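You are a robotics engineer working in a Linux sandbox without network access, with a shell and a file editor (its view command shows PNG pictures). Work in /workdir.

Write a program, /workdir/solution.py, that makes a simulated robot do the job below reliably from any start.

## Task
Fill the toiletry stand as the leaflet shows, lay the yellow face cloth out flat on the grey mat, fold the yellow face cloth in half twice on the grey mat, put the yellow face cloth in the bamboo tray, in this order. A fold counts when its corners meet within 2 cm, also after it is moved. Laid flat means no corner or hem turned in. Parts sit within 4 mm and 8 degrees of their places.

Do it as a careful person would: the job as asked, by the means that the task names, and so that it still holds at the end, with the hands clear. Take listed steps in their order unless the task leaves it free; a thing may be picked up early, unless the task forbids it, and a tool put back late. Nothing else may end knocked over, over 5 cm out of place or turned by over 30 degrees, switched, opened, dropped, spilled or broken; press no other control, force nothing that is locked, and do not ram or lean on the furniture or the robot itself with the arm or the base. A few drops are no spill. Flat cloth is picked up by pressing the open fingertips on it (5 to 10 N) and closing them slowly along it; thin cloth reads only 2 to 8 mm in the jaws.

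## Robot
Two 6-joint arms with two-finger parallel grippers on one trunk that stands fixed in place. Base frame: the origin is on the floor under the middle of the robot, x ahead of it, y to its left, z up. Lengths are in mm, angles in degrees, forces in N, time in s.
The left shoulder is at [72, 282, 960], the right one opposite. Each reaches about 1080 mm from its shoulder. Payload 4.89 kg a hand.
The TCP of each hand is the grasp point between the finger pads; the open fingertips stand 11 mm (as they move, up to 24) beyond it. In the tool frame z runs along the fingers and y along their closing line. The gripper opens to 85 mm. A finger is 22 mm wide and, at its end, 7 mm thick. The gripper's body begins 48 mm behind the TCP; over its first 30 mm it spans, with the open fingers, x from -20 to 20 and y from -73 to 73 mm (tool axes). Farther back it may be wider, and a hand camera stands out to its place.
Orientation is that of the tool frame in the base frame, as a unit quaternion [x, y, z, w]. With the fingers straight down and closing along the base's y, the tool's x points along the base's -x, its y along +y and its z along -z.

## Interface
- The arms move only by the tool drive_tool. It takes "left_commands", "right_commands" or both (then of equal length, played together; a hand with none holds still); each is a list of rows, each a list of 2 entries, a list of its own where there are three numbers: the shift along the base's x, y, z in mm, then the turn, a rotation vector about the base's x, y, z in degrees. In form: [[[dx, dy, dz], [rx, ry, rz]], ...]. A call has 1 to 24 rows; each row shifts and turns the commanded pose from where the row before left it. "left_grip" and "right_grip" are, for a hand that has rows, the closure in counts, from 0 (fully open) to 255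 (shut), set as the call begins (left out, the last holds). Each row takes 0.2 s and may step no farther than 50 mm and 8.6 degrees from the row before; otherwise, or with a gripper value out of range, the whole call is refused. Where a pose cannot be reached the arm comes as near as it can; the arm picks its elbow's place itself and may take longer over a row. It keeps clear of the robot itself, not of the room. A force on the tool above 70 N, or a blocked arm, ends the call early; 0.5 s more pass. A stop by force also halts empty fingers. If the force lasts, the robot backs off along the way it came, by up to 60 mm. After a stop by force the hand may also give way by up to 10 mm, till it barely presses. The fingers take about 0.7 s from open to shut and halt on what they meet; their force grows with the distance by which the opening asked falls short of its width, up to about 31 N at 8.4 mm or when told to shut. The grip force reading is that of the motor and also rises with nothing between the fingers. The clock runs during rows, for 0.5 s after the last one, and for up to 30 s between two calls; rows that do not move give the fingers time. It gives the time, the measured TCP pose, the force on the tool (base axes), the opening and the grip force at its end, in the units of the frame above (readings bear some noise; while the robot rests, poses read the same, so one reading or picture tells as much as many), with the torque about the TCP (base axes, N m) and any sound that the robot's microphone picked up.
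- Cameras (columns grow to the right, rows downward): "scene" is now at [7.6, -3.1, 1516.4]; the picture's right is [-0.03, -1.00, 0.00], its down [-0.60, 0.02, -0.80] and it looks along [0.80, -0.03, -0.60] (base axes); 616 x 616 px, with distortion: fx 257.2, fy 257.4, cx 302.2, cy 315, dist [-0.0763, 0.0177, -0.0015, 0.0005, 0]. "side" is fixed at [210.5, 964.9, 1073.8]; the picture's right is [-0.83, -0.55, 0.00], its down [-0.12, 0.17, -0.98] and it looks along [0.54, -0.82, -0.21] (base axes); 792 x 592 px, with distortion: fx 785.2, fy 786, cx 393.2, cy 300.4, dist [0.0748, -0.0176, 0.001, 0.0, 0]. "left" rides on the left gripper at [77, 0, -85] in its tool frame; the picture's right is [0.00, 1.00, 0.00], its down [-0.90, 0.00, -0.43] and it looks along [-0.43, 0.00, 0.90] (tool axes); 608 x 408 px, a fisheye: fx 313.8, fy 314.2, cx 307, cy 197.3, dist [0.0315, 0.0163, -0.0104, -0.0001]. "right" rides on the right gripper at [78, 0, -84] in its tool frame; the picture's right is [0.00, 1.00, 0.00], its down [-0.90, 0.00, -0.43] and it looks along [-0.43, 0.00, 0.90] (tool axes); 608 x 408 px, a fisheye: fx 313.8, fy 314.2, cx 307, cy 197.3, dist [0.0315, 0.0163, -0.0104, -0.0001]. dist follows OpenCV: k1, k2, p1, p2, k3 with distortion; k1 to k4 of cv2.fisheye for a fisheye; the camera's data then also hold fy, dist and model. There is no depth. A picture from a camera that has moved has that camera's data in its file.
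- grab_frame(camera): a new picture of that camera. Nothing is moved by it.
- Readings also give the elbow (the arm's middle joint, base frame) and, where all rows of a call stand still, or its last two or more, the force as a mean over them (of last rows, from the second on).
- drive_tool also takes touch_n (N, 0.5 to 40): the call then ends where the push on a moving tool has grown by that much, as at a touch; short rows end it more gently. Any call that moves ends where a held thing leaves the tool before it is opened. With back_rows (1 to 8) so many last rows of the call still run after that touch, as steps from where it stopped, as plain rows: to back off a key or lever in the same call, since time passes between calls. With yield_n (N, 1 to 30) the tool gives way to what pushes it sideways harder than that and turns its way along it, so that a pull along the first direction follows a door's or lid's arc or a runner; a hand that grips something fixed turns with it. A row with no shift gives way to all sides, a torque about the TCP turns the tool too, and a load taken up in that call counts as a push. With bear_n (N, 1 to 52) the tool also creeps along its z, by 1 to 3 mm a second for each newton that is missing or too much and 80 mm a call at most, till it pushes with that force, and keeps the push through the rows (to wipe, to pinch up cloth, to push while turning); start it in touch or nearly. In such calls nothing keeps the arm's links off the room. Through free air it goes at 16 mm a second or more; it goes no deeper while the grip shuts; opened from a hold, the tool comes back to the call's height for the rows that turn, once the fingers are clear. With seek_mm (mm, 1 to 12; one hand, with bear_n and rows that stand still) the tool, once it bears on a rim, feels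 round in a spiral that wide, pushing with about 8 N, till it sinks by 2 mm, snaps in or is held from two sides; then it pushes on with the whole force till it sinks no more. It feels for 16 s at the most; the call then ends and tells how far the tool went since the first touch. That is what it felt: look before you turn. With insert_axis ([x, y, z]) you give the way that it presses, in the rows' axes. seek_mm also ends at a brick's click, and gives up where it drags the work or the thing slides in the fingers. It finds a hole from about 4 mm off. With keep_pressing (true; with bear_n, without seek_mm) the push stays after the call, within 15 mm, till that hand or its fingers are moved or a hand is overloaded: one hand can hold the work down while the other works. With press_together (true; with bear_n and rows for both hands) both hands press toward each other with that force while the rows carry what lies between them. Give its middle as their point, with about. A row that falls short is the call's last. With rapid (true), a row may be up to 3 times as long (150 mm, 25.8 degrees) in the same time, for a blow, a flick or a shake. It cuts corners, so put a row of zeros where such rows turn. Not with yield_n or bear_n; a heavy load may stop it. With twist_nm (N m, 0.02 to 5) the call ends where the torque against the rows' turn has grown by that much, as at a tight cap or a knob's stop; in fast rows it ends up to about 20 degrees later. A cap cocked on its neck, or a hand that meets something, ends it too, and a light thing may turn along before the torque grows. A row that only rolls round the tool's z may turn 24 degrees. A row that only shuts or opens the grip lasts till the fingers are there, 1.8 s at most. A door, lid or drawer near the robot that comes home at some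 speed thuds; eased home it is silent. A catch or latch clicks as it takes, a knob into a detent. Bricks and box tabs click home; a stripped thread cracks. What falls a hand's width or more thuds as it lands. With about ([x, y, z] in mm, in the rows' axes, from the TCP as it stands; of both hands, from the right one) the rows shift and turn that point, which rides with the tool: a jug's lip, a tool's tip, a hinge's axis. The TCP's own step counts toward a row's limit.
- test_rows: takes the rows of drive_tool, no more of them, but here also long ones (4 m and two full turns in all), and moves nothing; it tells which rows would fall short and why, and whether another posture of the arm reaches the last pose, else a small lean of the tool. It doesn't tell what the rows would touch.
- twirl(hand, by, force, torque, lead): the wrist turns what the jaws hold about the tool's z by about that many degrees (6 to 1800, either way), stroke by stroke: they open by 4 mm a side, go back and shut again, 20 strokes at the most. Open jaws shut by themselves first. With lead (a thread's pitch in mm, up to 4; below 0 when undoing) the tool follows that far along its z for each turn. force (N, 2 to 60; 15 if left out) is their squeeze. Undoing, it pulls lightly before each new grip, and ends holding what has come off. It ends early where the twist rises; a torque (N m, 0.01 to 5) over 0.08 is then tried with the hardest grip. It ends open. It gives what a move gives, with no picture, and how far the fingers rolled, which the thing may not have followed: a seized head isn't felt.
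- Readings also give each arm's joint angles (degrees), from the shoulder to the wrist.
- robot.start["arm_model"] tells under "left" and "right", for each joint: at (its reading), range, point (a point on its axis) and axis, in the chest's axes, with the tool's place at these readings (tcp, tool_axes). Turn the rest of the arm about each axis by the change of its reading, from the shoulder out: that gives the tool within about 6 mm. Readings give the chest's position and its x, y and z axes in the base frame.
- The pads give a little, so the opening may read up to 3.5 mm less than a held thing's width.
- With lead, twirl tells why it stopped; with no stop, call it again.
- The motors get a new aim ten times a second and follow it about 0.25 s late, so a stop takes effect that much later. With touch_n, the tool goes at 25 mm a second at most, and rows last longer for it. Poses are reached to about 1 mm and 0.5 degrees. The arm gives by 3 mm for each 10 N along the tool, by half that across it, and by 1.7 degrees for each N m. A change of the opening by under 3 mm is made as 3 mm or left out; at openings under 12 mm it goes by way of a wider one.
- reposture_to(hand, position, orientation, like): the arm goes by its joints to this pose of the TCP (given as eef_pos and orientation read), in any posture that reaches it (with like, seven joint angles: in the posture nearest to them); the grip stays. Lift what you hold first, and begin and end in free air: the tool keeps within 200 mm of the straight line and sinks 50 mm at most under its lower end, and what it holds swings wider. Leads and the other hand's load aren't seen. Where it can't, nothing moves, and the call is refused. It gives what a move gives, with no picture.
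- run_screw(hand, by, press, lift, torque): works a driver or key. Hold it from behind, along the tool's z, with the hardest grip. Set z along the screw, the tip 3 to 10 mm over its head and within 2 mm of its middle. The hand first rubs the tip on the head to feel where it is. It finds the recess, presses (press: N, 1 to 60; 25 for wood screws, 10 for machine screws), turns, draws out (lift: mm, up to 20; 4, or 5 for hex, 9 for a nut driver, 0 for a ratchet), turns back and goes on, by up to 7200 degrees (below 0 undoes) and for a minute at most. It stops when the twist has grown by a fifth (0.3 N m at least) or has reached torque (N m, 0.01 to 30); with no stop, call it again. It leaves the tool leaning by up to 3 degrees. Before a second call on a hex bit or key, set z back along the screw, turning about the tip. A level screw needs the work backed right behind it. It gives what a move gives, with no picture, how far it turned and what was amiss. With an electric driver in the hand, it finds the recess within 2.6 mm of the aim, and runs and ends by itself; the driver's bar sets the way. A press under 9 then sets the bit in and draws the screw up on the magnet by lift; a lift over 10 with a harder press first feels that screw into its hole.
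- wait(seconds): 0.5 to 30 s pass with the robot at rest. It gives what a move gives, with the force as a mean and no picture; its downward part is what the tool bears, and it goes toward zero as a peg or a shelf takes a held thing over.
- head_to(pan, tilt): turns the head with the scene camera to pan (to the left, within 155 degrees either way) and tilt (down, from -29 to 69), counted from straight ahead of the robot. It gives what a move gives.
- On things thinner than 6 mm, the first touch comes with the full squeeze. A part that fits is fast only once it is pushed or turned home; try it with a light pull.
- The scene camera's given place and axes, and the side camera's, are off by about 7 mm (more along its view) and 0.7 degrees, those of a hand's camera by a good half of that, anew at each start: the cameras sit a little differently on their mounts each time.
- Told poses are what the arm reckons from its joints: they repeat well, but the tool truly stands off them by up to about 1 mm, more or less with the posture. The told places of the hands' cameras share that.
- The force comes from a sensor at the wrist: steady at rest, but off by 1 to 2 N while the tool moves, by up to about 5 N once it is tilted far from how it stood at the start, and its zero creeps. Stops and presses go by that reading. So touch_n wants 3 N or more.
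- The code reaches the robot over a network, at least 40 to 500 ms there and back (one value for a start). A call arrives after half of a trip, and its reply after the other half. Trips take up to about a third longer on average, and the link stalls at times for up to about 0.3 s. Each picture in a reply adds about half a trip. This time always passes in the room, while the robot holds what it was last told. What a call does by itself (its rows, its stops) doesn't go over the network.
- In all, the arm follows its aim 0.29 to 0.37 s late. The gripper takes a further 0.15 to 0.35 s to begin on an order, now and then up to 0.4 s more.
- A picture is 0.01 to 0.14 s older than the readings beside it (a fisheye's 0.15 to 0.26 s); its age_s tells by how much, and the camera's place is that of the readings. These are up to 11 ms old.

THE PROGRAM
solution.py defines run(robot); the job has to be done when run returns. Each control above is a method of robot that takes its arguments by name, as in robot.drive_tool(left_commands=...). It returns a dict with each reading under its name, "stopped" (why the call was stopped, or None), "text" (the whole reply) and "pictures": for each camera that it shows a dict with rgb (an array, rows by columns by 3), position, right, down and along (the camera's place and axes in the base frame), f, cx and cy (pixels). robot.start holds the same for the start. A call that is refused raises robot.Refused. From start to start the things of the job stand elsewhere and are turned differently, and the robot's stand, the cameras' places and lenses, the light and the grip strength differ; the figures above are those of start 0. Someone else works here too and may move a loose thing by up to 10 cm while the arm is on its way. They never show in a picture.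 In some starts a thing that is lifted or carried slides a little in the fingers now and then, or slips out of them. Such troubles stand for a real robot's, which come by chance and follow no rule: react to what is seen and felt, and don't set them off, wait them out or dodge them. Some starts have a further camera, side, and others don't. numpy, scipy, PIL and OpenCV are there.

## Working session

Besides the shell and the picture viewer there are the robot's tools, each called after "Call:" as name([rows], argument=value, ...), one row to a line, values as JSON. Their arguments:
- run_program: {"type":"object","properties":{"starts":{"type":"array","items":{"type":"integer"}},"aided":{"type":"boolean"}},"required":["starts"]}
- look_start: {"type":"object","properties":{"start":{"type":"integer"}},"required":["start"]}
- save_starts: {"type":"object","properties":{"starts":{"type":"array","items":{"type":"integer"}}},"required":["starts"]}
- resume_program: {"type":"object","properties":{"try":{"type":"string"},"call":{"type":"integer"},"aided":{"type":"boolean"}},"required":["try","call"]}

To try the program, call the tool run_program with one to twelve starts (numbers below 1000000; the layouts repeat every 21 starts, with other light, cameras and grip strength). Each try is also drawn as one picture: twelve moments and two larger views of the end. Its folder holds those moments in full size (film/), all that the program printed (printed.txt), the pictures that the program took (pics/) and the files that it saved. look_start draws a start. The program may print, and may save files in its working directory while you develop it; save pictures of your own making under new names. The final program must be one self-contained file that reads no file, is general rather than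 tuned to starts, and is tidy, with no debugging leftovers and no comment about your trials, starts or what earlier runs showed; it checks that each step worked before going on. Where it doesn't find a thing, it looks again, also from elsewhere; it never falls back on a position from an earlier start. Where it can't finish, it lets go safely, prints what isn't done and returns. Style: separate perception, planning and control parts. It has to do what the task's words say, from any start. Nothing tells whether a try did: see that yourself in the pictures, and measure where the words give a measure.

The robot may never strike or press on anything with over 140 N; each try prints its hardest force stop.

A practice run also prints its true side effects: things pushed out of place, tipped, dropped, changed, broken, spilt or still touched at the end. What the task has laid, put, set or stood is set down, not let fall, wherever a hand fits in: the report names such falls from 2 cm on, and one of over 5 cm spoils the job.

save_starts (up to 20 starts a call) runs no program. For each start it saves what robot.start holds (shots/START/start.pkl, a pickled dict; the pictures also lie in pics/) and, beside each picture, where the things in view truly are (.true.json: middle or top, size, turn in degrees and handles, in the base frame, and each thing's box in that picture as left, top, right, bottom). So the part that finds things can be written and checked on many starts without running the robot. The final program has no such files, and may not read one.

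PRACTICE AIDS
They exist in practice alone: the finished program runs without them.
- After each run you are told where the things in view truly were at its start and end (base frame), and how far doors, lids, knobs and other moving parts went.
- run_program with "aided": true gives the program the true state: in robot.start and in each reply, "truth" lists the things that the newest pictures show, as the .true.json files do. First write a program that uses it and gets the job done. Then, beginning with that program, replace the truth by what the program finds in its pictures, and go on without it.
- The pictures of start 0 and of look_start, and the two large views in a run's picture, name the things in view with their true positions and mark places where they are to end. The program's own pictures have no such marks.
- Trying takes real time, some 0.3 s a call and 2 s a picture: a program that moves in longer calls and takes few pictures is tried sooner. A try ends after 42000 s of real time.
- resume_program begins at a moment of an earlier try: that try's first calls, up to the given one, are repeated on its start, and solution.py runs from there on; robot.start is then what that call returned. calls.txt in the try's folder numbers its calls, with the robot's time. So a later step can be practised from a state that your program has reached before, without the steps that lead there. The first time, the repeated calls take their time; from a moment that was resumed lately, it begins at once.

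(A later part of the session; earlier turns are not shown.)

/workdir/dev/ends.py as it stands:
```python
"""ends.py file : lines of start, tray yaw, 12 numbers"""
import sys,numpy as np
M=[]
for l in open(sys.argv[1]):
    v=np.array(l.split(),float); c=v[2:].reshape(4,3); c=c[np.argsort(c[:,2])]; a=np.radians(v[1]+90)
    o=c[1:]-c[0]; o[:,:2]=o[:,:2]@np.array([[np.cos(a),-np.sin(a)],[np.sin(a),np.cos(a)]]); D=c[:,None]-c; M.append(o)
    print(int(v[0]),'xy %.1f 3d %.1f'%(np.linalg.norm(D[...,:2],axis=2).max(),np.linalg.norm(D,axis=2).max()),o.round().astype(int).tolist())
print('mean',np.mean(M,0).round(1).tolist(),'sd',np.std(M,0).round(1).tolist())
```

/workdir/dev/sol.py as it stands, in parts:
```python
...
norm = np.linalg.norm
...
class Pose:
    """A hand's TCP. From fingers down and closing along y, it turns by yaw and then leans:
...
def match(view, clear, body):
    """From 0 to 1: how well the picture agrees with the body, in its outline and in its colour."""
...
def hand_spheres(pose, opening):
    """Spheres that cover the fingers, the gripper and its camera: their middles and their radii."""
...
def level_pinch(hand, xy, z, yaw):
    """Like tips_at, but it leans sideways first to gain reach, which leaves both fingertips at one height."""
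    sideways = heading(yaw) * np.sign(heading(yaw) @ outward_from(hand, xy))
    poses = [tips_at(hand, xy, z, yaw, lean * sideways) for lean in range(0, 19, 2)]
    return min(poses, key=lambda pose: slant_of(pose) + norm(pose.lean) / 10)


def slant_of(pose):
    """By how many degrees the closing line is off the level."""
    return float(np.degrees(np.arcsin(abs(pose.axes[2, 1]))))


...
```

Call:
run_program(starts=[160,161,162,163,164,165,166,167,168,169,170,171])

```text
start 160: the program ran to its end; ended at 940 s after 401 calls; force stops 0; side effects: none; picture: runs/121_start160/film.png
truly, at the start (base frame, mm): toiletry stand middle [792.0, 290.0, 751.0], turned -90.0 degrees; footed soap dish middle [688.0, 591.0, 756.0], turned 78.0 degrees; shampoo bottle middle [865.0, 470.0, 782.0], turned 87.0 degrees; shower gel bottle middle [760.0, 409.0, 782.0], turned 111.0 degrees; lotion bottle middle [802.0, 493.0, 782.0], turned -149.0 degrees; tooth mug middle [835.0, 572.0, 777.0], turned -87.0 degrees; round guest soap middle [947.0, 445.0, 750.0], turned 18.0 degrees; yellow face cloth middle [988.0, -304.0, 759.0], its own corners [[1043.0, -212.0, 743.0], [1039.0, -354.0, 743.0], [1006.0, -409.0, 743.0], [867.0, -231.0, 748.0]], 36% lying open; grey mat top [785.0, 50.0, 743.0], turned -90.0 degrees; bamboo tray top [715.0, -256.0, 746.0], turned -88.0 degrees; bamboo tray middle [715.0, -256.0, 753.0], turned -88.0 degrees
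truly, at the end (base frame, mm): toiletry stand middle [792.0, 290.0, 751.0], turned -90.0 degrees; footed soap dish middle [678.0, 289.0, 762.0], turned 51.0 degrees; shampoo bottle middle [743.0, 291.0, 788.0], turned 73.0 degrees; shower gel bottle middle [798.0, 290.0, 788.0], turned 102.0 degrees; lotion bottle middle [852.0, 290.0, 788.0], turned -164.0 degrees; tooth mug middle [913.0, 291.0, 783.0], turned -106.0 degrees; round guest soap middle [678.0, 291.0, 782.0], turned 3.0 degrees; yellow face cloth middle [716.0, -254.0, 758.0], its own corners [[654.0, -320.0, 771.0], [651.0, -331.0, 760.0], [652.0, -328.0, 754.0], [648.0, -315.0, 749.0]], 26% lying open; grey mat top [785.0, 50.0, 743.0], turned -90.0 degrees; bamboo tray top [715.0, -257.0, 746.0], turned -88.0 degrees
Done: the stand is filled, and the folded cloth lies in the tray.

start 161: the program ran to its end; ended at 935 s after 380 calls; force stops 0; side effects: none; picture: runs/121_start161/film.png
truly, at the start (base frame, mm): toiletry stand middle [777.0, 168.0, 751.0], turned -86.0 degrees; footed soap dish middle [842.0, 299.0, 756.0], turned 88.0 degrees; shampoo bottle middle [748.0, 343.0, 782.0], turned -15.0 degrees; shower gel bottle middle [808.0, 414.0, 782.0], turned -46.0 degrees; lotion bottle middle [739.0, 440.0, 782.0], turned 87.0 degrees; tooth mug middle [679.0, 335.0, 777.0], turned 31.0 degrees; round guest soap middle [912.0, 290.0, 750.0], turned 84.0 degrees; yellow face cloth middle [1024.0, -377.0, 760.0], its own corners [[1073.0, -284.0, 743.0], [1077.0, -424.0, 743.0], [1047.0, -480.0, 743.0], [904.0, -307.0, 748.0]], 35% lying open; grey mat top [785.0, -100.0, 743.0], turned -90.0 degrees; bamboo tray top [713.0, -459.0, 746.0], turned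 -83.0 degrees; bamboo tray middle [713.0, -459.0, 753.0], turned -83.0 degrees
truly, at the end (base frame, mm): toiletry stand middle [777.0, 168.0, 751.0], turned -86.0 degrees; footed soap dish middle [661.0, 161.0, 762.0], turned 73.0 degrees; shampoo bottle middle [727.0, 166.0, 788.0], turned -30.0 degrees; shower gel bottle middle [781.0, 168.0, 788.0], turned -65.0 degrees; lotion bottle middle [835.0, 172.0, 788.0], turned 67.0 degrees; tooth mug middle [898.0, 175.0, 783.0], turned 22.0 degrees; round guest soap middle [662.0, 160.0, 782.0], turned 69.0 degrees; yellow face cloth middle [710.0, -459.0, 760.0], its own corners [[652.0, -538.0, 761.0], [657.0, -538.0, 756.0], [656.0, -530.0, 749.0], [651.0, -529.0, 766.0]], 26% lying open; grey mat top [785.0, -100.0, 743.0], turned -90.0 degrees; bamboo tray top [713.0, -459.0, 746.0], turned -83.0 degrees; bamboo tray middle [713.0, -459.0, 753.0], turned -83.0 degrees
Done: the stand is filled, and the folded cloth lies in the tray.

start 162: the program ran to its end; ended at 1096 s after 478 calls; force stops 0; side effects: none; picture: runs/121_start162/film.png
truly, at the start (base frame, mm): toiletry stand middle [873.0, 244.0, 751.0], turned -90.0 degrees; footed soap dish middle [758.0, 502.0, 756.0], turned 142.0 degrees; shampoo bottle middle [910.0, 487.0, 782.0], turned 56.0 degrees; shower gel bottle middle [682.0, 381.0, 782.0], turned -19.0 degrees; lotion bottle middle [677.0, 554.0, 782.0], turned -95.0 degrees; tooth mug middle [906.0, 370.0, 777.0], turned 147.0 degrees; round guest soap middle [779.0, 353.0, 750.0], turned -93.0 degrees; yellow face cloth middle [1048.0, -373.0, 759.0], its own corners [[1128.0, -300.0, 743.0], [1085.0, -432.0, 743.0], [1044.0, -479.0, 743.0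], [950.0, -271.0, 748.0]], 36% lying open; grey mat top [835.0, 0.0, 743.0], turned -90.0 degrees; bamboo tray top [767.0, -359.0, 746.0], turned -81.0 degrees; bamboo tray middle [767.0, -359.0, 753.0], turned -81.0 degrees
truly, at the end (base frame, mm): toiletry stand middle [873.0, 244.0, 751.0], turned -90.0 degrees; footed soap dish middle [758.0, 244.0, 762.0], turned 120.0 degrees; shampoo bottle middle [824.0, 244.0, 788.0], turned 33.0 degrees; shower gel bottle middle [878.0, 243.0, 788.0], turned -28.0 degrees; lotion bottle middle [932.0, 243.0, 788.0], turned -118.0 degrees; tooth mug middle [993.0, 242.0, 783.0], turned 140.0 degrees; round guest soap middle [758.0, 244.0, 782.0], turned -106.0 degrees; yellow face cloth middle [764.0, -359.0, 760.0], its own corners [[710.0, -432.0, 749.0], [711.0, -439.0, 755.0], [713.0, -441.0, 760.0], [709.0, -432.0, 766.0]], 26% lying open; grey mat top [835.0, 0.0, 743.0], turned -90.0 degrees; bamboo tray top [767.0, -359.0, 746.0], turned -81.0 degrees
Done: the stand is filled, and the folded cloth lies in the tray.

start 163: the program ran to its end; ended at 570 s after 280 calls; force stops 0; side effects: none; picture: runs/121_start163/film.png
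truly, at the start (base frame, mm): toiletry stand middle [829.0, 240.0, 751.0], turned -92.0 degrees; footed soap dish middle [664.0, 357.0, 756.0], turned -79.0 degrees; shampoo bottle middle [744.0, 400.0, 782.0], turned -69.0 degrees; shower gel bottle middle [671.0, 482.0, 782.0], turned -145.0 degrees; lotion bottle middle [748.0, 334.0, 782.0], turned -99.0 degrees; tooth mug middle [940.0, 330.0, 777.0], turned -12.0 degrees; round guest soap middle [846.0, 348.0, 750.0], turned 95.0 degrees; yellow face cloth middle [995.0, -306.0, 761.0], its own corners [[1086.0, -242.0, 743.0], [1024.0, -367.0, 743.0], [983.0, -409.0, 745.0], [909.0, -193.0, 748.0]], 36% lying open; grey mat top [785.0, 0.0, 743.0], turned -90.0 degrees; bamboo tray top [723.0, -348.0, 746.0], turned -99.0 degrees; bamboo tray middle [723.0, -348.0, 753.0], turned -99.0 degrees
truly, at the end (base frame, mm): toiletry stand middle [829.0, 240.0, 751.0], turned -92.0 degrees; footed soap dish middle [715.0, 245.0, 762.0], turned -55.0 degrees; shampoo bottle middle [781.0, 241.0, 788.0], turned -85.0 degrees; shower gel bottle middle [834.0, 239.0, 788.0], turned -164.0 degrees; lotion bottle middle [888.0, 238.0, 788.0], turned -58.0 degrees; tooth mug middle [950.0, 236.0, 783.0], turned -17.0 degrees; round guest soap middle [716.0, 244.0, 782.0], turned 85.0 degrees; yellow face cloth middle [723.0, -347.0, 758.0], its own corners [[645.0, -409.0, 759.0], [648.0, -400.0, 768.0], [648.0, -396.0, 749.0], [648.0, -410.0, 754.0]], 27% lying open; grey mat top [785.0, 0.0, 743.0], turned -90.0 degrees; bamboo tray top [723.0, -348.0, 746.0], turned -99.0 degrees; bamboo tray middle [723.0, -348.0, 753.0], turned -99.0 degrees
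Done: the stand is filled, and the folded cloth lies in the tray.

start 164: the simulator could not run this start; take another

start 165: the program ran to its end; ended at 651 s after 313 calls; force stops 0; side effects: none; picture: runs/121_start165/film.png
truly, at the start (base frame, mm): toiletry stand middle [781.0, 240.0, 751.0], turned -92.0 degrees; footed soap dish middle [872.0, 550.0, 756.0], turned 164.0 degrees; shampoo bottle middle [742.0, 471.0, 782.0], turned -96.0 degrees; shower gel bottle middle [821.0, 321.0, 782.0], turned 25.0 degrees; lotion bottle middle [794.0, 411.0, 782.0], turned -176.0 degrees; tooth mug middle [906.0, 384.0, 777.0], turned 86.0 degrees; round guest soap middle [708.0, 346.0, 750.0], turned 131.0 degrees; yellow face cloth middle [977.0, -346.0, 758.0], its own corners [[1054.0, -269.0, 743.0], [1008.0, -408.0, 743.0], [958.0, -449.0, 743.0], [880.0, -239.0, 748.0]], 36% lying open; grey mat top [785.0, 0.0, 743.0], turned -90.0 degrees; bamboo tray top [724.0, -328.0, 746.0], turned -94.0 degrees; bamboo tray middle [724.0, -328.0, 753.0], turned -94.0 degrees
truly, at the end (base frame, mm): toiletry stand middle [781.0, 240.0, 751.0], turned -92.0 degrees; footed soap dish middle [666.0, 243.0, 762.0], turned 138.0 degrees; shampoo bottle middle [731.0, 241.0, 788.0], turned -116.0 degrees; shower gel bottle middle [786.0, 240.0, 788.0], turned 48.0 degrees; lotion bottle middle [841.0, 236.0, 788.0], turned 171.0 degrees; tooth mug middle [902.0, 234.0, 783.0], turned 76.0 degrees; round guest soap middle [666.0, 244.0, 782.0], turned 120.0 degrees; yellow face cloth middle [722.0, -330.0, 759.0], its own corners [[648.0, -391.0, 760.0], [652.0, -389.0, 766.0], [650.0, -385.0, 749.0], [654.0, -400.0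, 753.0]], 27% lying open; grey mat top [785.0, 0.0, 743.0], turned -90.0 degrees; bamboo tray top [724.0, -328.0, 746.0], turned -94.0 degrees; bamboo tray middle [724.0, -328.0, 753.0], turned -94.0 degrees
Done: the stand is filled, and the folded cloth lies in the tray.

start 166: the program ran to its end; ended at 633 s after 297 calls; force stops 0; side effects: none; picture: runs/121_start166/film.png
truly, at the start (base frame, mm): toiletry stand middle [775.0, 260.0, 751.0], turned -89.0 degrees; footed soap dish middle [667.0, 360.0, 756.0], turned 22.0 degrees; shampoo bottle middle [966.0, 477.0, 782.0], turned -62.0 degrees; shower gel bottle middle [807.0, 360.0, 782.0], turned -14.0 degrees; lotion bottle middle [625.0, 465.0, 782.0], turned 27.0 degrees; tooth mug middle [1027.0, 393.0, 777.0], turned 39.0 degrees; round guest soap middle [815.0, 480.0, 750.0], turned 106.0 degrees; yellow face cloth middle [1031.0, -323.0, 758.0], its own corners [[1094.0, -231.0, 743.0], [1067.0, -380.0, 743.0], [1029.0, -425.0, 743.0], [923.0, -237.0, 748.0]], 34% lying open; grey mat top [785.0, 0.0, 743.0], turned -90.0 degrees; bamboo tray top [708.0, -342.0, 746.0], turned -82.0 degrees; bamboo tray middle [708.0, -342.0, 753.0], turned -82.0 degrees
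truly, at the end (base frame, mm): toiletry stand middle [775.0, 260.0, 751.0], turned -89.0 degrees; footed soap dish middle [660.0, 259.0, 762.0], turned 60.0 degrees; shampoo bottle middle [726.0, 258.0, 788.0], turned -80.0 degrees; shower gel bottle middle [780.0, 261.0, 788.0], turned -22.0 degrees; lotion bottle middle [834.0, 261.0, 788.0], turned 10.0 degrees; tooth mug middle [896.0, 262.0, 783.0], turned 31.0 degrees; round guest soap middle [661.0, 258.0, 782.0], turned 101.0 degrees; yellow face cloth middle [710.0, -343.0, 758.0], its own corners [[645.0, -421.0, 761.0], [654.0, -415.0, 767.0], [653.0, -410.0, 749.0], [658.0, -425.0, 752.0]], 27% lying open; grey mat top [785.0, 0.0, 743.0], turned -90.0 degrees; bamboo tray top [708.0, -342.0, 746.0], turned -82.0 degrees; bamboo tray middle [708.0, -342.0, 753.0], turned -82.0 degrees
Done: the stand is filled, and the folded cloth lies in the tray.

start 167: the program ran to its end; ended at 1324 s after 532 calls; force stops 0; side effects: none; picture: runs/121_start167/film.png
truly, at the start (base frame, mm): toiletry stand middle [804.0, 148.0, 751.0], turned -90.0 degrees; footed soap dish middle [974.0, 314.0, 756.0], turned -1.0 degrees; shampoo bottle middle [791.0, 327.0, 782.0], turned 156.0 degrees; shower gel bottle middle [907.0, 258.0, 782.0], turned -115.0 degrees; lotion bottle middle [848.0, 446.0, 782.0], turned -177.0 degrees; tooth mug middle [657.0, 257.0, 777.0], turned -37.0 degrees; round guest soap middle [671.0, 398.0, 750.0], turned 36.0 degrees; yellow face cloth middle [1030.0, -380.0, 758.0], its own corners [[1092.0, -291.0, 743.0], [1073.0, -434.0, 743.0], [1035.0, -485.0, 743.0], [912.0, -300.0, 748.0]], 34% lying open; grey mat top [785.0, -100.0, 743.0],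 turned -90.0 degrees; bamboo tray top [716.0, -413.0, 746.0], turned -97.0 degrees; bamboo tray middle [716.0, -413.0, 753.0], turned -97.0 degrees
truly, at the end (base frame, mm): toiletry stand middle [804.0, 148.0, 751.0], turned -90.0 degrees; footed soap dish middle [689.0, 149.0, 762.0], turned -17.0 degrees; shampoo bottle middle [755.0, 148.0, 788.0], turned 144.0 degrees; shower gel bottle middle [809.0, 148.0, 788.0], turned -125.0 degrees; lotion bottle middle [863.0, 149.0, 788.0], turned 169.0 degrees; tooth mug middle [925.0, 148.0, 783.0], turned -39.0 degrees; round guest soap middle [690.0, 149.0, 782.0], turned 15.0 degrees; yellow face cloth middle [714.0, -413.0, 758.0], its own corners [[635.0, -471.0, 755.0], [633.0, -462.0, 749.0], [637.0, -461.0, 767.0], [639.0, -475.0, 760.0]], 27% lying open; grey mat top [785.0, -100.0, 743.0], turned -90.0 degrees; bamboo tray top [716.0, -413.0, 746.0], turned -97.0 degrees; bamboo tray middle [716.0, -413.0, 753.0], turned -97.0 degrees
Done: the stand is filled, and the folded cloth lies in the tray.

start 168: the program ran to its end; ended at 565 s after 269 calls; force stops 0; side effects: none; picture: runs/121_start168/film.png
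truly, at the start (base frame, mm): toiletry stand middle [830.0, 246.0, 751.0], turned -95.0 degrees; footed soap dish middle [700.0, 412.0, 756.0], turned -83.0 degrees; shampoo bottle middle [920.0, 478.0, 782.0], turned 65.0 degrees; shower gel bottle middle [847.0, 354.0, 782.0], turned -103.0 degrees; lotion bottle middle [626.0, 459.0, 782.0], turned -79.0 degrees; tooth mug middle [962.0, 366.0, 777.0], turned 63.0 degrees; round guest soap middle [826.0, 516.0, 750.0], turned 36.0 degrees; yellow face cloth middle [991.0, -355.0, 758.0], its own corners [[1059.0, -271.0, 743.0], [1026.0, -414.0, 743.0], [986.0, -458.0, 743.0], [886.0, -264.0, 748.0]], 35% lying open; grey mat top [785.0, 0.0, 743.0], turned -90.0 degrees; bamboo tray top [736.0, -317.0, 746.0], turned -89.0 degrees; bamboo tray middle [736.0, -317.0, 753.0], turned -89.0 degrees
truly, at the end (base frame, mm): toiletry stand middle [830.0, 246.0, 751.0], turned -95.0 degrees; footed soap dish middle [716.0, 257.0, 762.0], turned -96.0 degrees; shampoo bottle middle [781.0, 251.0, 788.0], turned 48.0 degrees; shower gel bottle middle [834.0, 245.0, 788.0], turned -111.0 degrees; lotion bottle middle [889.0, 240.0, 788.0], turned -94.0 degrees; tooth mug middle [950.0, 235.0, 783.0], turned 56.0 degrees; round guest soap middle [716.0, 257.0, 782.0], turned 14.0 degrees; yellow face cloth middle [737.0, -321.0, 758.0], its own corners [[666.0, -387.0, 760.0], [672.0, -386.0, 767.0], [668.0, -380.0, 749.0], [671.0, -395.0, 756.0]], 27% lying open; grey mat top [785.0, 0.0, 743.0], turned -90.0 degrees; bamboo tray top [736.0, -317.0, 746.0], turned -89.0 degrees
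Done: the stand is filled, and the folded cloth lies in the tray.

start 169: the program ran to its end; ended at 655 s after 296 calls; force stops 0; side effects: none; picture: runs/121_start169/film.png
truly, at the start (base frame, mm): toiletry stand middle [757.0, 157.0, 751.0], turned -87.0 degrees; footed soap dish middle [707.0, 274.0, 756.0], turned 126.0 degrees; shampoo bottle middle [1044.0, 295.0, 782.0], turned 138.0 degrees; shower gel bottle middle [699.0, 401.0, 782.0], turned 0.0 degrees; lotion bottle middle [876.0, 294.0, 782.0], turned -134.0 degrees; tooth mug middle [790.0, 422.0, 777.0], turned -33.0 degrees; round guest soap middle [614.0, 294.0, 750.0], turned 41.0 degrees; yellow face cloth middle [980.0, -471.0, 758.0], its own corners [[1070.0, -406.0, 743.0], [1003.0, -538.0, 743.0], [949.0, -569.0, 743.0], [898.0, -352.0, 747.0]], 36% lying open; grey mat top [785.0, -100.0, 743.0], turned -90.0 degrees; bamboo tray top [731.0, -418.0, 746.0], turned -83.0 degrees; bamboo tray middle [731.0, -418.0, 753.0], turned -83.0 degrees
truly, at the end (base frame, mm): toiletry stand middle [757.0, 157.0, 751.0], turned -87.0 degrees; footed soap dish middle [641.0, 152.0, 762.0], turned 113.0 degrees; shampoo bottle middle [707.0, 153.0, 788.0], turned 123.0 degrees; shower gel bottle middle [763.0, 157.0, 788.0], turned -19.0 degrees; lotion bottle middle [816.0, 159.0, 788.0], turned -144.0 degrees; tooth mug middle [878.0, 163.0, 783.0], turned -40.0 degrees; round guest soap middle [642.0, 152.0, 782.0], turned 29.0 degrees; yellow face cloth middle [730.0, -417.0, 758.0], its own corners [[668.0, -486.0, 768.0], [672.0, -497.0, 760.0], [672.0, -496.0, 754.0], [668.0, -481.0, 749.0]], 27% lying open; grey mat top [785.0, -100.0, 743.0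], turned -90.0 degrees; bamboo tray top [731.0, -418.0, 746.0], turned -83.0 degrees; bamboo tray middle [731.0, -418.0, 753.0], turned -83.0 degrees
Done: the stand is filled, and the folded cloth lies in the tray.

start 170: the program ran to its end; ended at 555 s after 272 calls; force stops 0; side effects: none; picture: runs/121_start170/film.png
truly, at the start (base frame, mm): toiletry stand middle [785.0, 250.0, 751.0], turned -90.0 degrees; footed soap dish middle [639.0, 353.0, 756.0], turned -101.0 degrees; shampoo bottle middle [831.0, 325.0, 782.0], turned -151.0 degrees; shower gel bottle middle [943.0, 424.0, 782.0], turned 72.0 degrees; lotion bottle middle [854.0, 404.0, 782.0], turned -142.0 degrees; tooth mug middle [939.0, 341.0, 777.0], turned 2.0 degrees; round guest soap middle [683.0, 554.0, 750.0], turned 155.0 degrees; yellow face cloth middle [991.0, -328.0, 760.0], its own corners [[1052.0, -236.0, 743.0], [1046.0, -376.0, 743.0], [1014.0, -432.0, 743.0], [871.0, -253.0, 748.0]], 36% lying open; grey mat top [785.0, 0.0, 743.0], turned -90.0 degrees; bamboo tray top [709.0, -328.0, 746.0], turned -90.0 degrees; bamboo tray middle [709.0, -328.0, 753.0], turned -90.0 degrees
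truly, at the end (base frame, mm): toiletry stand middle [785.0, 250.0, 751.0], turned -90.0 degrees; footed soap dish middle [669.0, 249.0, 762.0], turned -110.0 degrees; shampoo bottle middle [736.0, 250.0, 788.0], turned -98.0 degrees; shower gel bottle middle [790.0, 249.0, 788.0], turned 59.0 degrees; lotion bottle middle [844.0, 249.0, 788.0], turned 177.0 degrees; tooth mug middle [907.0, 250.0, 783.0], turned 41.0 degrees; round guest soap middle [669.0, 249.0, 782.0], turned 126.0 degrees; yellow face cloth middle [710.0, -324.0, 761.0], its own corners [[649.0, -396.0, 761.0], [644.0, -386.0, 766.0], [643.0, -388.0, 749.0], [645.0, -395.0, 754.0]], 26% lying open; grey mat top [785.0, 0.0, 743.0], turned -90.0 degrees; bamboo tray top [709.0, -328.0, 746.0], turned -90.0 degrees; bamboo tray middle [709.0, -328.0, 753.0], turned -90.0 degrees
Done: the stand is filled, and the folded cloth lies in the tray.

start 171: the program ran to its end; ended at 773 s after 337 calls; force stops 0; side effects: none; picture: runs/121_start171/film.png
truly, at the start (base frame, mm): toiletry stand middle [830.0, 259.0, 751.0], turned -92.0 degrees; footed soap dish middle [657.0, 424.0, 756.0], turned 131.0 degrees; shampoo bottle middle [660.0, 340.0, 782.0], turned -54.0 degrees; shower gel bottle middle [830.0, 439.0, 782.0], turned 71.0 degrees; lotion bottle middle [958.0, 441.0, 782.0], turned 173.0 degrees; tooth mug middle [756.0, 391.0, 777.0], turned -58.0 degrees; round guest soap middle [765.0, 519.0, 750.0], turned -3.0 degrees; yellow face cloth middle [961.0, -360.0, 758.0], its own corners [[1036.0, -285.0, 743.0], [993.0, -421.0, 745.0], [951.0, -463.0, 743.0], [859.0, -261.0, 748.0]], 36% lying open; grey mat top [785.0, 0.0, 743.0], turned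 -90.0 degrees; bamboo tray top [733.0, -318.0, 746.0], turned -84.0 degrees; bamboo tray middle [733.0, -318.0, 753.0], turned -84.0 degrees
truly, at the end (base frame, mm): toiletry stand middle [830.0, 259.0, 751.0], turned -92.0 degrees; footed soap dish middle [715.0, 264.0, 762.0], turned 118.0 degrees; shampoo bottle middle [781.0, 261.0, 788.0], turned -48.0 degrees; shower gel bottle middle [835.0, 259.0, 788.0], turned 61.0 degrees; lotion bottle middle [889.0, 257.0, 788.0], turned 160.0 degrees; tooth mug middle [951.0, 254.0, 783.0], turned -66.0 degrees; round guest soap middle [715.0, 262.0, 782.0], turned -27.0 degrees; yellow face cloth middle [730.0, -319.0, 760.0], its own corners [[670.0, -389.0, 749.0], [670.0, -388.0, 772.0], [673.0, -395.0, 762.0], [671.0, -401.0, 757.0]], 26% lying open; grey mat top [785.0, 0.0, 743.0], turned -90.0 degrees; bamboo tray top [733.0, -318.0, 746.0], turned -84.0 degrees
Done: the stand is filled, and the folded cloth lies in the tray.
```

```bash
cd /workdir/dev; cat > e121.txt <<'EOF'
160 -88 654 -320 771 651 -331 760 652 -328 754 648 -315 749
161 -83 652 -538 761 657 -538 756 656 -530 749 651 -529 766
162 -81 710 -432 749 711 -439 755 713 -441 760 709 -432 766
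163 -99 645 -409 759 648 -400 768 648 -396 749 648 -410 754
165 -94 648 -391 760 652 -389 766 650 -385 749 654 -400 753
166 -82 645 -421 761 654 -415 767 653 -410 749 658 -425 752
167 -97 635 -471 755 633 -462 749 637 -461 767 639 -475 760
168 -89 666 -387 760 672 -386 767 668 -380 749 671 -395 756
169 -83 668 -486 768 672 -497 760 672 -496 754 668 -481 749
170 -90 649 -396 761 644 -386 766 643 -388 749 645 -395 754
171 -84 670 -389 749 670 -388 772 673 -395 762 671 -401 757
EOF
python3 ends.py e121.txt; ls -la --time-style=full-iso /workdir/runs/121_start164 /workdir/runs/121_start164/pics 2>&1| tail -30; ls -ld --time-style=full-iso /workdir/runs/121_*; tail -5 /workdir/runs/121_start164/calls.txt; cat /workdir/runs/121_start164/printed.txt
```

```text
160 xy 16.3 3d 23.3 [[4, -13, 5], [2, -16, 11], [6, -5, 22]]
161 xy 10.8 3d 17.7 [[0, -8, 7], [-5, -7, 12], [-5, 2, 17]]
162 xy 9.8 3d 17.0 [[0, -7, 6], [2, -9, 11], [-1, 0, 17]]
163 xy 14.0 3d 19.4 [[2, -14, 5], [-1, -13, 10], [1, -4, 19]]
165 xy 15.5 3d 17.6 [[5, -15, 4], [-2, -6, 11], [2, -4, 17]]
166 xy 15.8 3d 18.7 [[3, -16, 3], [-9, -10, 12], [0, -5, 18]]
167 xy 14.3 3d 18.5 [[3, -9, 6], [8, -12, 11], [4, 1, 18]]
168 xy 15.3 3d 19.4 [[3, -15, 7], [-2, -7, 11], [4, -6, 18]]
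169 xy 16.5 3d 19.8 [[2, -15, 5], [2, -16, 11], [-1, -5, 19]]
170 xy 11.2 3d 17.1 [[2, -7, 5], [6, -8, 12], [1, 2, 17]]
171 xy 13.0 3d 23.0 [[0, -12, 8], [2, -6, 13], [0, 1, 23]]
mean [[2.1, -11.9, 5.5], [0.3, -10.2, 11.4], [1.0, -2.1, 18.6]] sd [[1.6, 3.3, 1.4], [4.6, 3.6, 0.8], [2.8, 3.1, 2.0]]
-rw-r--r-- 1 agent agent    270 1970-01-01 00:00:00.000000000 +0000 292_left.json
-rw-r--r-- 1 agent agent 314539 1970-01-01 00:00:00.000000000 +0000 292_left.png
-rw-r--r-- 1 agent agent    269 1970-01-01 00:00:00.000000000 +0000 294_left.json
-rw-r--r-- 1 agent agent 292700 1970-01-01 00:00:00.000000000 +0000 294_left.png
-rw-r--r-- 1 agent agent    272 1970-01-01 00:00:00.000000000 +0000 307_left.json
-rw-r--r-- 1 agent agent 311878 1970-01-01 00:00:00.000000000 +0000 307_left.png
-rw-r--r-- 1 agent agent    273 1970-01-01 00:00:00.000000000 +0000 309_left.json
-rw-r--r-- 1 agent agent 290691 1970-01-01 00:00:00.000000000 +0000 309_left.png
-rw-r--r-- 1 agent agent    270 1970-01-01 00:00:00.000000000 +0000 324_left.json
-rw-r--r-- 1 agent agent 310254 1970-01-01 00:00:00.000000000 +0000 324_left.png
-rw-r--r-- 1 agent agent    271 1970-01-01 00:00:00.000000000 +0000 326_left.json
-rw-r--r-- 1 agent agent 283582 1970-01-01 00:00:00.000000000 +0000 326_left.png
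-rw-r--r-- 1 agent agent    272 1970-01-01 00:00:00.000000000 +0000 338_left.json
-rw-r--r-- 1 agent agent 309684 1970-01-01 00:00:00.000000000 +0000 338_left.png
-rw-r--r-- 1 agent agent    267 1970-01-01 00:00:00.000000000 +0000 340_left.json
-rw-r--r-- 1 agent agent 306739 1970-01-01 00:00:00.000000000 +0000 340_left.png
-rw-r--r-- 1 agent agent    275 1970-01-01 00:00:00.000000000 +0000 343_left.json
-rw-r--r-- 1 agent agent 277570 1970-01-01 00:00:00.000000000 +0000 343_left.png
-rw-r--r-- 1 agent agent    273 1970-01-01 00:00:00.000000000 +0000 356_left.json
-rw-r--r-- 1 agent agent 302767 1970-01-01 00:00:00.000000000 +0000 356_left.png
-rw-r--r-- 1 agent agent    272 1970-01-01 00:00:00.000000000 +0000 358_left.json
-rw-r--r-- 1 agent agent 279283 1970-01-01 00:00:00.000000000 +0000 358_left.png
-rw-r--r-- 1 agent agent    272 1970-01-01 00:00:00.000000000 +0000 371_left.json
-rw-r--r-- 1 agent agent 309537 1970-01-01 00:00:00.000000000 +0000 371_left.png
-rw-r--r-- 1 agent agent    274 1970-01-01 00:00:00.000000000 +0000 373_left.json
-rw-r--r-- 1 agent agent 293436 1970-01-01 00:00:00.000000000 +0000 373_left.png
-rw-r--r-- 1 agent agent    270 1970-01-01 00:00:00.000000000 +0000 387_left.json
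-rw-r--r-- 1 agent agent 311623 1970-01-01 00:00:00.000000000 +0000 387_left.png
-rw-r--r-- 1 agent agent    273 1970-01-01 00:00:00.000000000 +0000 390_right.json
-rw-r--r-- 1 agent agent 386341 1970-01-01 00:00:00.000000000 +0000 390_right.png
drwxr-xr-x 4 agent agent 4096 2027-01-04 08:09:20.863083188 +0000 /workdir/runs/121_start160
drwxr-xr-x 4 agent agent 4096 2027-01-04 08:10:06.379085108 +0000 /workdir/runs/121_start161
drwxr-xr-x 4 agent agent 4096 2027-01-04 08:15:33.535098907 +0000 /workdir/runs/121_start162
drwxr-xr-x 4 agent agent 4096 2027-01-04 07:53:37.543043400 +0000 /workdir/runs/121_start163
drwxr-xr-x 4 agent agent 4096 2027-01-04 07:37:03.283001464 +0000 /workdir/runs/121_start164
drwxr-xr-x 4 agent agent 4096 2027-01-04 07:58:23.611055466 +0000 /workdir/runs/121_start165
drwxr-xr-x 4 agent agent 4096 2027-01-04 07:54:22.135045281 +0000 /workdir/runs/121_start166
drwxr-xr-x 4 agent agent 4096 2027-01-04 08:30:34.091136891 +0000 /workdir/runs/121_start167
drwxr-xr-x 4 agent agent 4096 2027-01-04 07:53:19.551042642 +0000 /workdir/runs/121_start168
drwxr-xr-x 4 agent agent 4096 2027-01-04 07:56:34.387050859 +0000 /workdir/runs/121_start169
drwxr-xr-x 4 agent agent 4096 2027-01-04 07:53:19.019042619 +0000 /workdir/runs/121_start170
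drwxr-xr-x 4 agent agent 4096 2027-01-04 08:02:15.919065265 +0000 /workdir/runs/121_start171tail: cannot open '/workdir/runs/121_start164/calls.txt' for reading: No such file or directory
```

```bash
cd /workdir/dev; cp cand_121.py final_121.py; cmp final_121.py ../solution.py; d=/workdir/runs/121_start164; ls -la --time-style=full-iso $d $d/film | head -30; stat -c '%n %z' $d/pics/*.png | sed 's/.*pics.//' | cut -c1-36 | awk 'NR%8==0' ; stat -c '%n %z' $d/pics/*.png | tail -4; cat $d/pics/390_right.json; python3 - <<'EOF'
from PIL import Image, ImageDraw
import glob
fs=sorted(glob.glob('/workdir/runs/121_start164/pics/*.png'))[-16:]
m=Image.new('RGB',(4*400,4*268))
for i,f in enumerate(fs):
    a=Image.open(f).resize((400,268)); ImageDraw.Draw(a).text((4,4),f.split('/')[-1],fill='red'); m.paste(a,(i%4*400,i//4*268))
m.save('/tmp/m.png')
EOF
```

```text
/workdir/runs/121_start164:
total 156
drwxr-xr-x   4 agent agent   4096 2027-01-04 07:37:03.283001464 +0000 .
drwxr-xr-x 396 agent agent  16384 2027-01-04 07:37:05.845430229 +0000 ..
drwxr-xr-x   2 agent agent  20480 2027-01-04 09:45:43.343327084 +0000 .link
drwxr-xr-x   2 agent agent  12288 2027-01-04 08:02:14.840354965 +0000 pics
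-rw-r--r--   1 agent agent      0 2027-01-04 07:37:03.247285140 +0000 printed.txt
-rw-r--r--   1 agent agent 104353 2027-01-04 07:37:02.887276643 +0000 solution.py
011_left.png 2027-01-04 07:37:18.795
035_right.png 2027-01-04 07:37:53.00
061_left.png 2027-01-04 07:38:43.181
089_left.png 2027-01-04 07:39:34.488
122_left.png 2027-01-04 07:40:34.136
148_left.png 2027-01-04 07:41:28.334
174_left.png 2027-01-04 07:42:15.473
200_left.png 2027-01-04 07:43:02.835
235_left.png 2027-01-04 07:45:25.486
294_left.png 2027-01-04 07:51:49.853
356_left.png 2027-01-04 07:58:34.259
/workdir/runs/121_start164/pics/371_left.png 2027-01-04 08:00:18.664530740 +0000
/workdir/runs/121_start164/pics/373_left.png 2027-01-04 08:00:23.320231100 +0000
/workdir/runs/121_start164/pics/387_left.png 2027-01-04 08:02:06.311798975 +0000
/workdir/runs/121_start164/pics/390_right.png 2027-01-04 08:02:14.840354965 +0000
{"position": [792.8, 195.4, 779.8], "right": [-0.2551, 0.8782, 0.4047], "down": [0.1372, -0.3814, 0.9141], "along": [0.9571, 0.2887, -0.0233], "f": 313.8, "cx": 307.0, "cy": 197.3, "fy": 314.2, "dist": [0.0315, 0.0163, -0.0104, -0.0001], "model": "fisheye", "age_s": 0.219}ls: cannot access '/workdir/runs/121_start164/film': No such file or directory
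```

View /tmp/m.png

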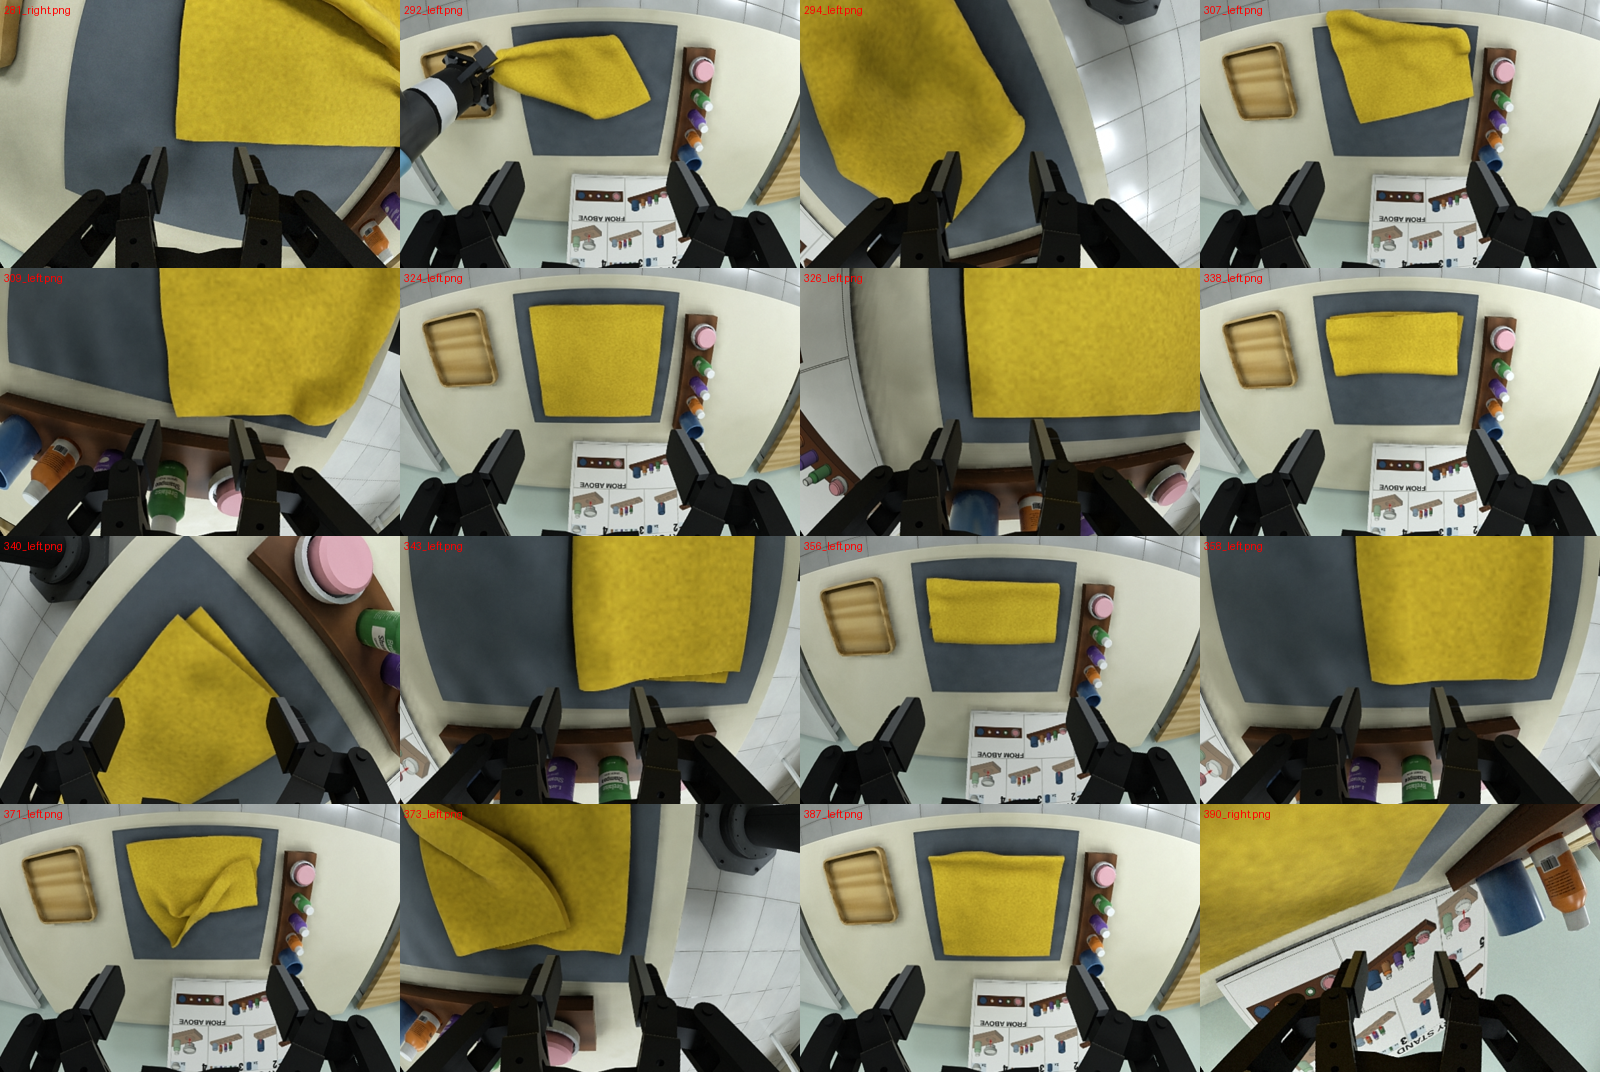

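```bash
cd /workdir/dev; sed -n '/^class View/,/def to_pixels/p' sol.py | head -40; cat > ln.py <<'EOF'
import glob,re,numpy as np
from sol import *
out=[]
for f in sorted(glob.glob('/workdir/runs/*/log.txt')):
    if int(f.split('/')[-2][:3])<60: continue
    L=[l for l in open(f) if re.match(r'\[\d+\] ',l)]
    for a,b in zip(L,L[1:]):
        if re.match(r'\[\d+\] pinch',a) and not re.match(r'\[\d+\] (pinch|look \w+ pinch|rub)',b):
            for m in re.finditer(r'([LR])\[([^\]]*)\] y(-?\d+) l\[([^\]]*)\] F\[[^\]]*\] w([\d.]+) g(\d+)',a):
                p=np.array(m[2].split(),float); l=np.array(m[4].split(),float)
                if p[2]<815 and int(m[6])>10:
                    P=Pose(p,float(m[3]),l); out.append((norm(l),slant_of(P),float(m[5])>1.5,*p[:2],m[1],f.split('/')[-2]))
a=np.array([o[:3] for o in out],float); print(len(a))
for k,n in ((0,'lean'),(1,'slant')):
  for lo,hi in ((0,3),(3,8),(8,14),(14,20),(20,26),(26,32),(32,40),(40,90)):
    s=(a[:,k]>=lo)&(a[:,k]<hi); print(n,lo,hi,s.sum(),int(a[s,2].sum()))
for o in sorted(out)[-14:]: print(o)
for xy in ((950,-270),(1000,-270),(1050,-270),(1100,-270),(1150,-300),(925,140),(975,140),(925,240),(955,240)):
    r=[]
    for yaw in (-90,-45,0,45,90):
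        p=level_pinch('right',np.array(xy,float),754,yaw); m,ra=hand_spheres(p,42); k=[1,2,3,4,6,7,8,9,10,11,12,13]
        r.append('%2.0f/%2.0f/%3.0f'%(norm(p.lean),slant_of(p),(m[k,2]-ra[k]).min()-743))
    print(xy,r)
EOF
python3 ln.py
```

```text
class View:
    """A picture of a hand's fisheye camera, and what it takes to relate its pixels to the room.

    mount corrects the camera's told place and axes: three shifts and three turns in its own axes, then the
    arm's tilt about the base's x and y. white is the table's colour as this camera sees it, and mat is the
    grey mat once that is found."""

    def __init__(self, picture, hand_pose, opening, mount, white, mat):
        self.picture, self.hand_pose, self.opening = picture, hand_pose, opening
        self.white, self.mat = white, mat
        self.rgb = cv2.GaussianBlur(picture["rgb"].astype(np.float32), (0, 0), 0.7)
        self.focal = np.array([picture["f"], picture["fy"]])
        self.centre = np.array([picture["cx"], picture["cy"]])
        self._likenesses = {}
        self.remount(mount)

    def remount(self, mount):
        told = Rotation.from_matrix(np.transpose([self.picture[axis] for axis in ("right", "down", "along")]))
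        self.origin = self.picture["position"] + told.apply(mount[:3])
        turn, tilt = Rotation.from_rotvec([mount[3:6], [*mount[6:], 0]], degrees=True)
        self.axes = (tilt * told * turn).as_matrix()

    def _distortion(self, angle):
        return np.polyval([*self.picture["dist"][3::-1], 1], angle * angle)

    def project(self, points):
        local = (np.asarray(points, float) - self.origin) @ self.axes
        angle = np.minimum(np.arctan2(norm(local[..., :2], axis=-1), local[..., 2]), 1.4)
        return self.centre + self.focal * unit(local[..., :2]) * (angle * self._distortion(angle))[..., None]

    def rays(self, pixels):
        offset = (np.asarray(pixels, float) - self.centre) / self.focal
        angle = radius = norm(offset, axis=-1)
        for _ in range(6):
            angle = radius / self._distortion(angle)
        return at_height(unit(offset) * np.sin(angle)[..., None], np.cos(angle)) @ self.axes.T

    def to_plane(self, pixels, z):
        rays = self.rays(pixels)
        return self.origin[:2] + rays[..., :2] * ((z - self.origin[2]) / np.minimum(rays[..., 2], -0.05))[..., None]
1256
lean 0 3 1027 1007
lean 3 8 10 10
lean 8 14 187 187
lean 14 20 27 27
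lean 20 26 5 4
lean 26 32 0 0
lean 32 40 0 0
lean 40 90 0 0
slant 0 3 1086 1066
slant 3 8 6 6
slant 8 14 163 162
slant 14 20 0 0
slant 20 26 1 1
slant 26 32 0 0
slant 32 40 0 0
slant 40 90 0 0
(np.float64(19.0), 1.3013269022137002, True, np.float64(920.7), np.float64(24.6), 'L', '089_start1049')
(np.float64(19.0), 3.561583405725782, True, np.float64(929.1), np.float64(-38.9), 'R', '119_start136')
(np.float64(19.026297590440446), 0.9817705244043456, True, np.float64(960.2), np.float64(135.1), 'L', '119_start141')
(np.float64(19.026297590440446), 1.307221343015158, True, np.float64(957.5), np.float64(-132.1), 'R', '070_start57')
(np.float64(19.026297590440446), 1.9569658538450496, True, np.float64(924.3), np.float64(18.0), 'L', '116_start148')
(np.float64(19.026297590440446), 1.9569658538450496, True, np.float64(958.0), np.float64(130.5), 'L', '070_start57')
(np.float64(19.1049731745428), 2.2889385321844316, True, np.float64(958.8), np.float64(126.1), 'L', '117_start141')
(np.float64(19.4164878389476), 3.9269516489338407, True, np.float64(970.7), np.float64(130.5), 'L', '070_start78')
(np.float64(19.4164878389476), 4.252468635878416, True, np.float64(969.9), np.float64(132.1), 'L', '070_start57')
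(np.float64(20.396078054371138), 3.576055212139521, True, np.float64(971.6), np.float64(-132.3), 'R', '070_start57')
(np.float64(20.615528128088304), 5.240936441936657, True, np.float64(975.0), np.float64(-127.7), 'R', '070_start78')
(np.float64(21.540659228538015), 8.859662961566885, False, np.float64(982.3), np.float64(-128.2), 'R', '070_start57')
(np.float64(22.02271554554524), 22.013651125192204, True, np.float64(708.4), np.float64(124.9), 'L', '106_start1015')
(np.float64(25.317977802344327), 10.840236061243996, True, np.float64(830.3), np.float64(-191.9), 'L', '115_start156')
(950, -270) [' 0/ 0/ 30', ' 0/ 0/ 30', ' 0/ 0/ 30', ' 0/ 0/ 30', ' 0/ 0/ 30']
(1000, -270) ['20/ 6/ 25', '14/ 0/ 29', ' 8/ 0/ 30', '10/ 0/ 29', '20/ 6/ 25']
(1050, -270) ['28/19/ 17', '26/ 8/ 22', '20/ 0/ 28', '23/ 3/ 26', '28/19/ 17']
(1100, -270) ['42/38/  4', '44/23/  9', '37/ 3/ 22', '39/13/ 16', '42/38/  4']
(1150, -300) ['55/48/ -6', '63/34/-19', '50/ 5/ -2', '65/26/-32', '55/48/ -6']
(925, 140) ['34/17/ 16', '35/28/ 10', '32/ 8/ 21', '29/ 2/ 25', '34/17/ 16']
(975, 140) ['61/38/ -5', '57/46/ -6', '66/21/-37', '53/ 7/-10', '61/38/-11']
(925, 240) ['63/34/ -4', '55/48/ -6', '65/25/-33', '50/ 6/ -2', '63/34/-18']
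(955, 240) ['62/35/ -4', '56/47/ -6', '65/25/-34', '50/ 7/ -2', '62/35/-17']
```

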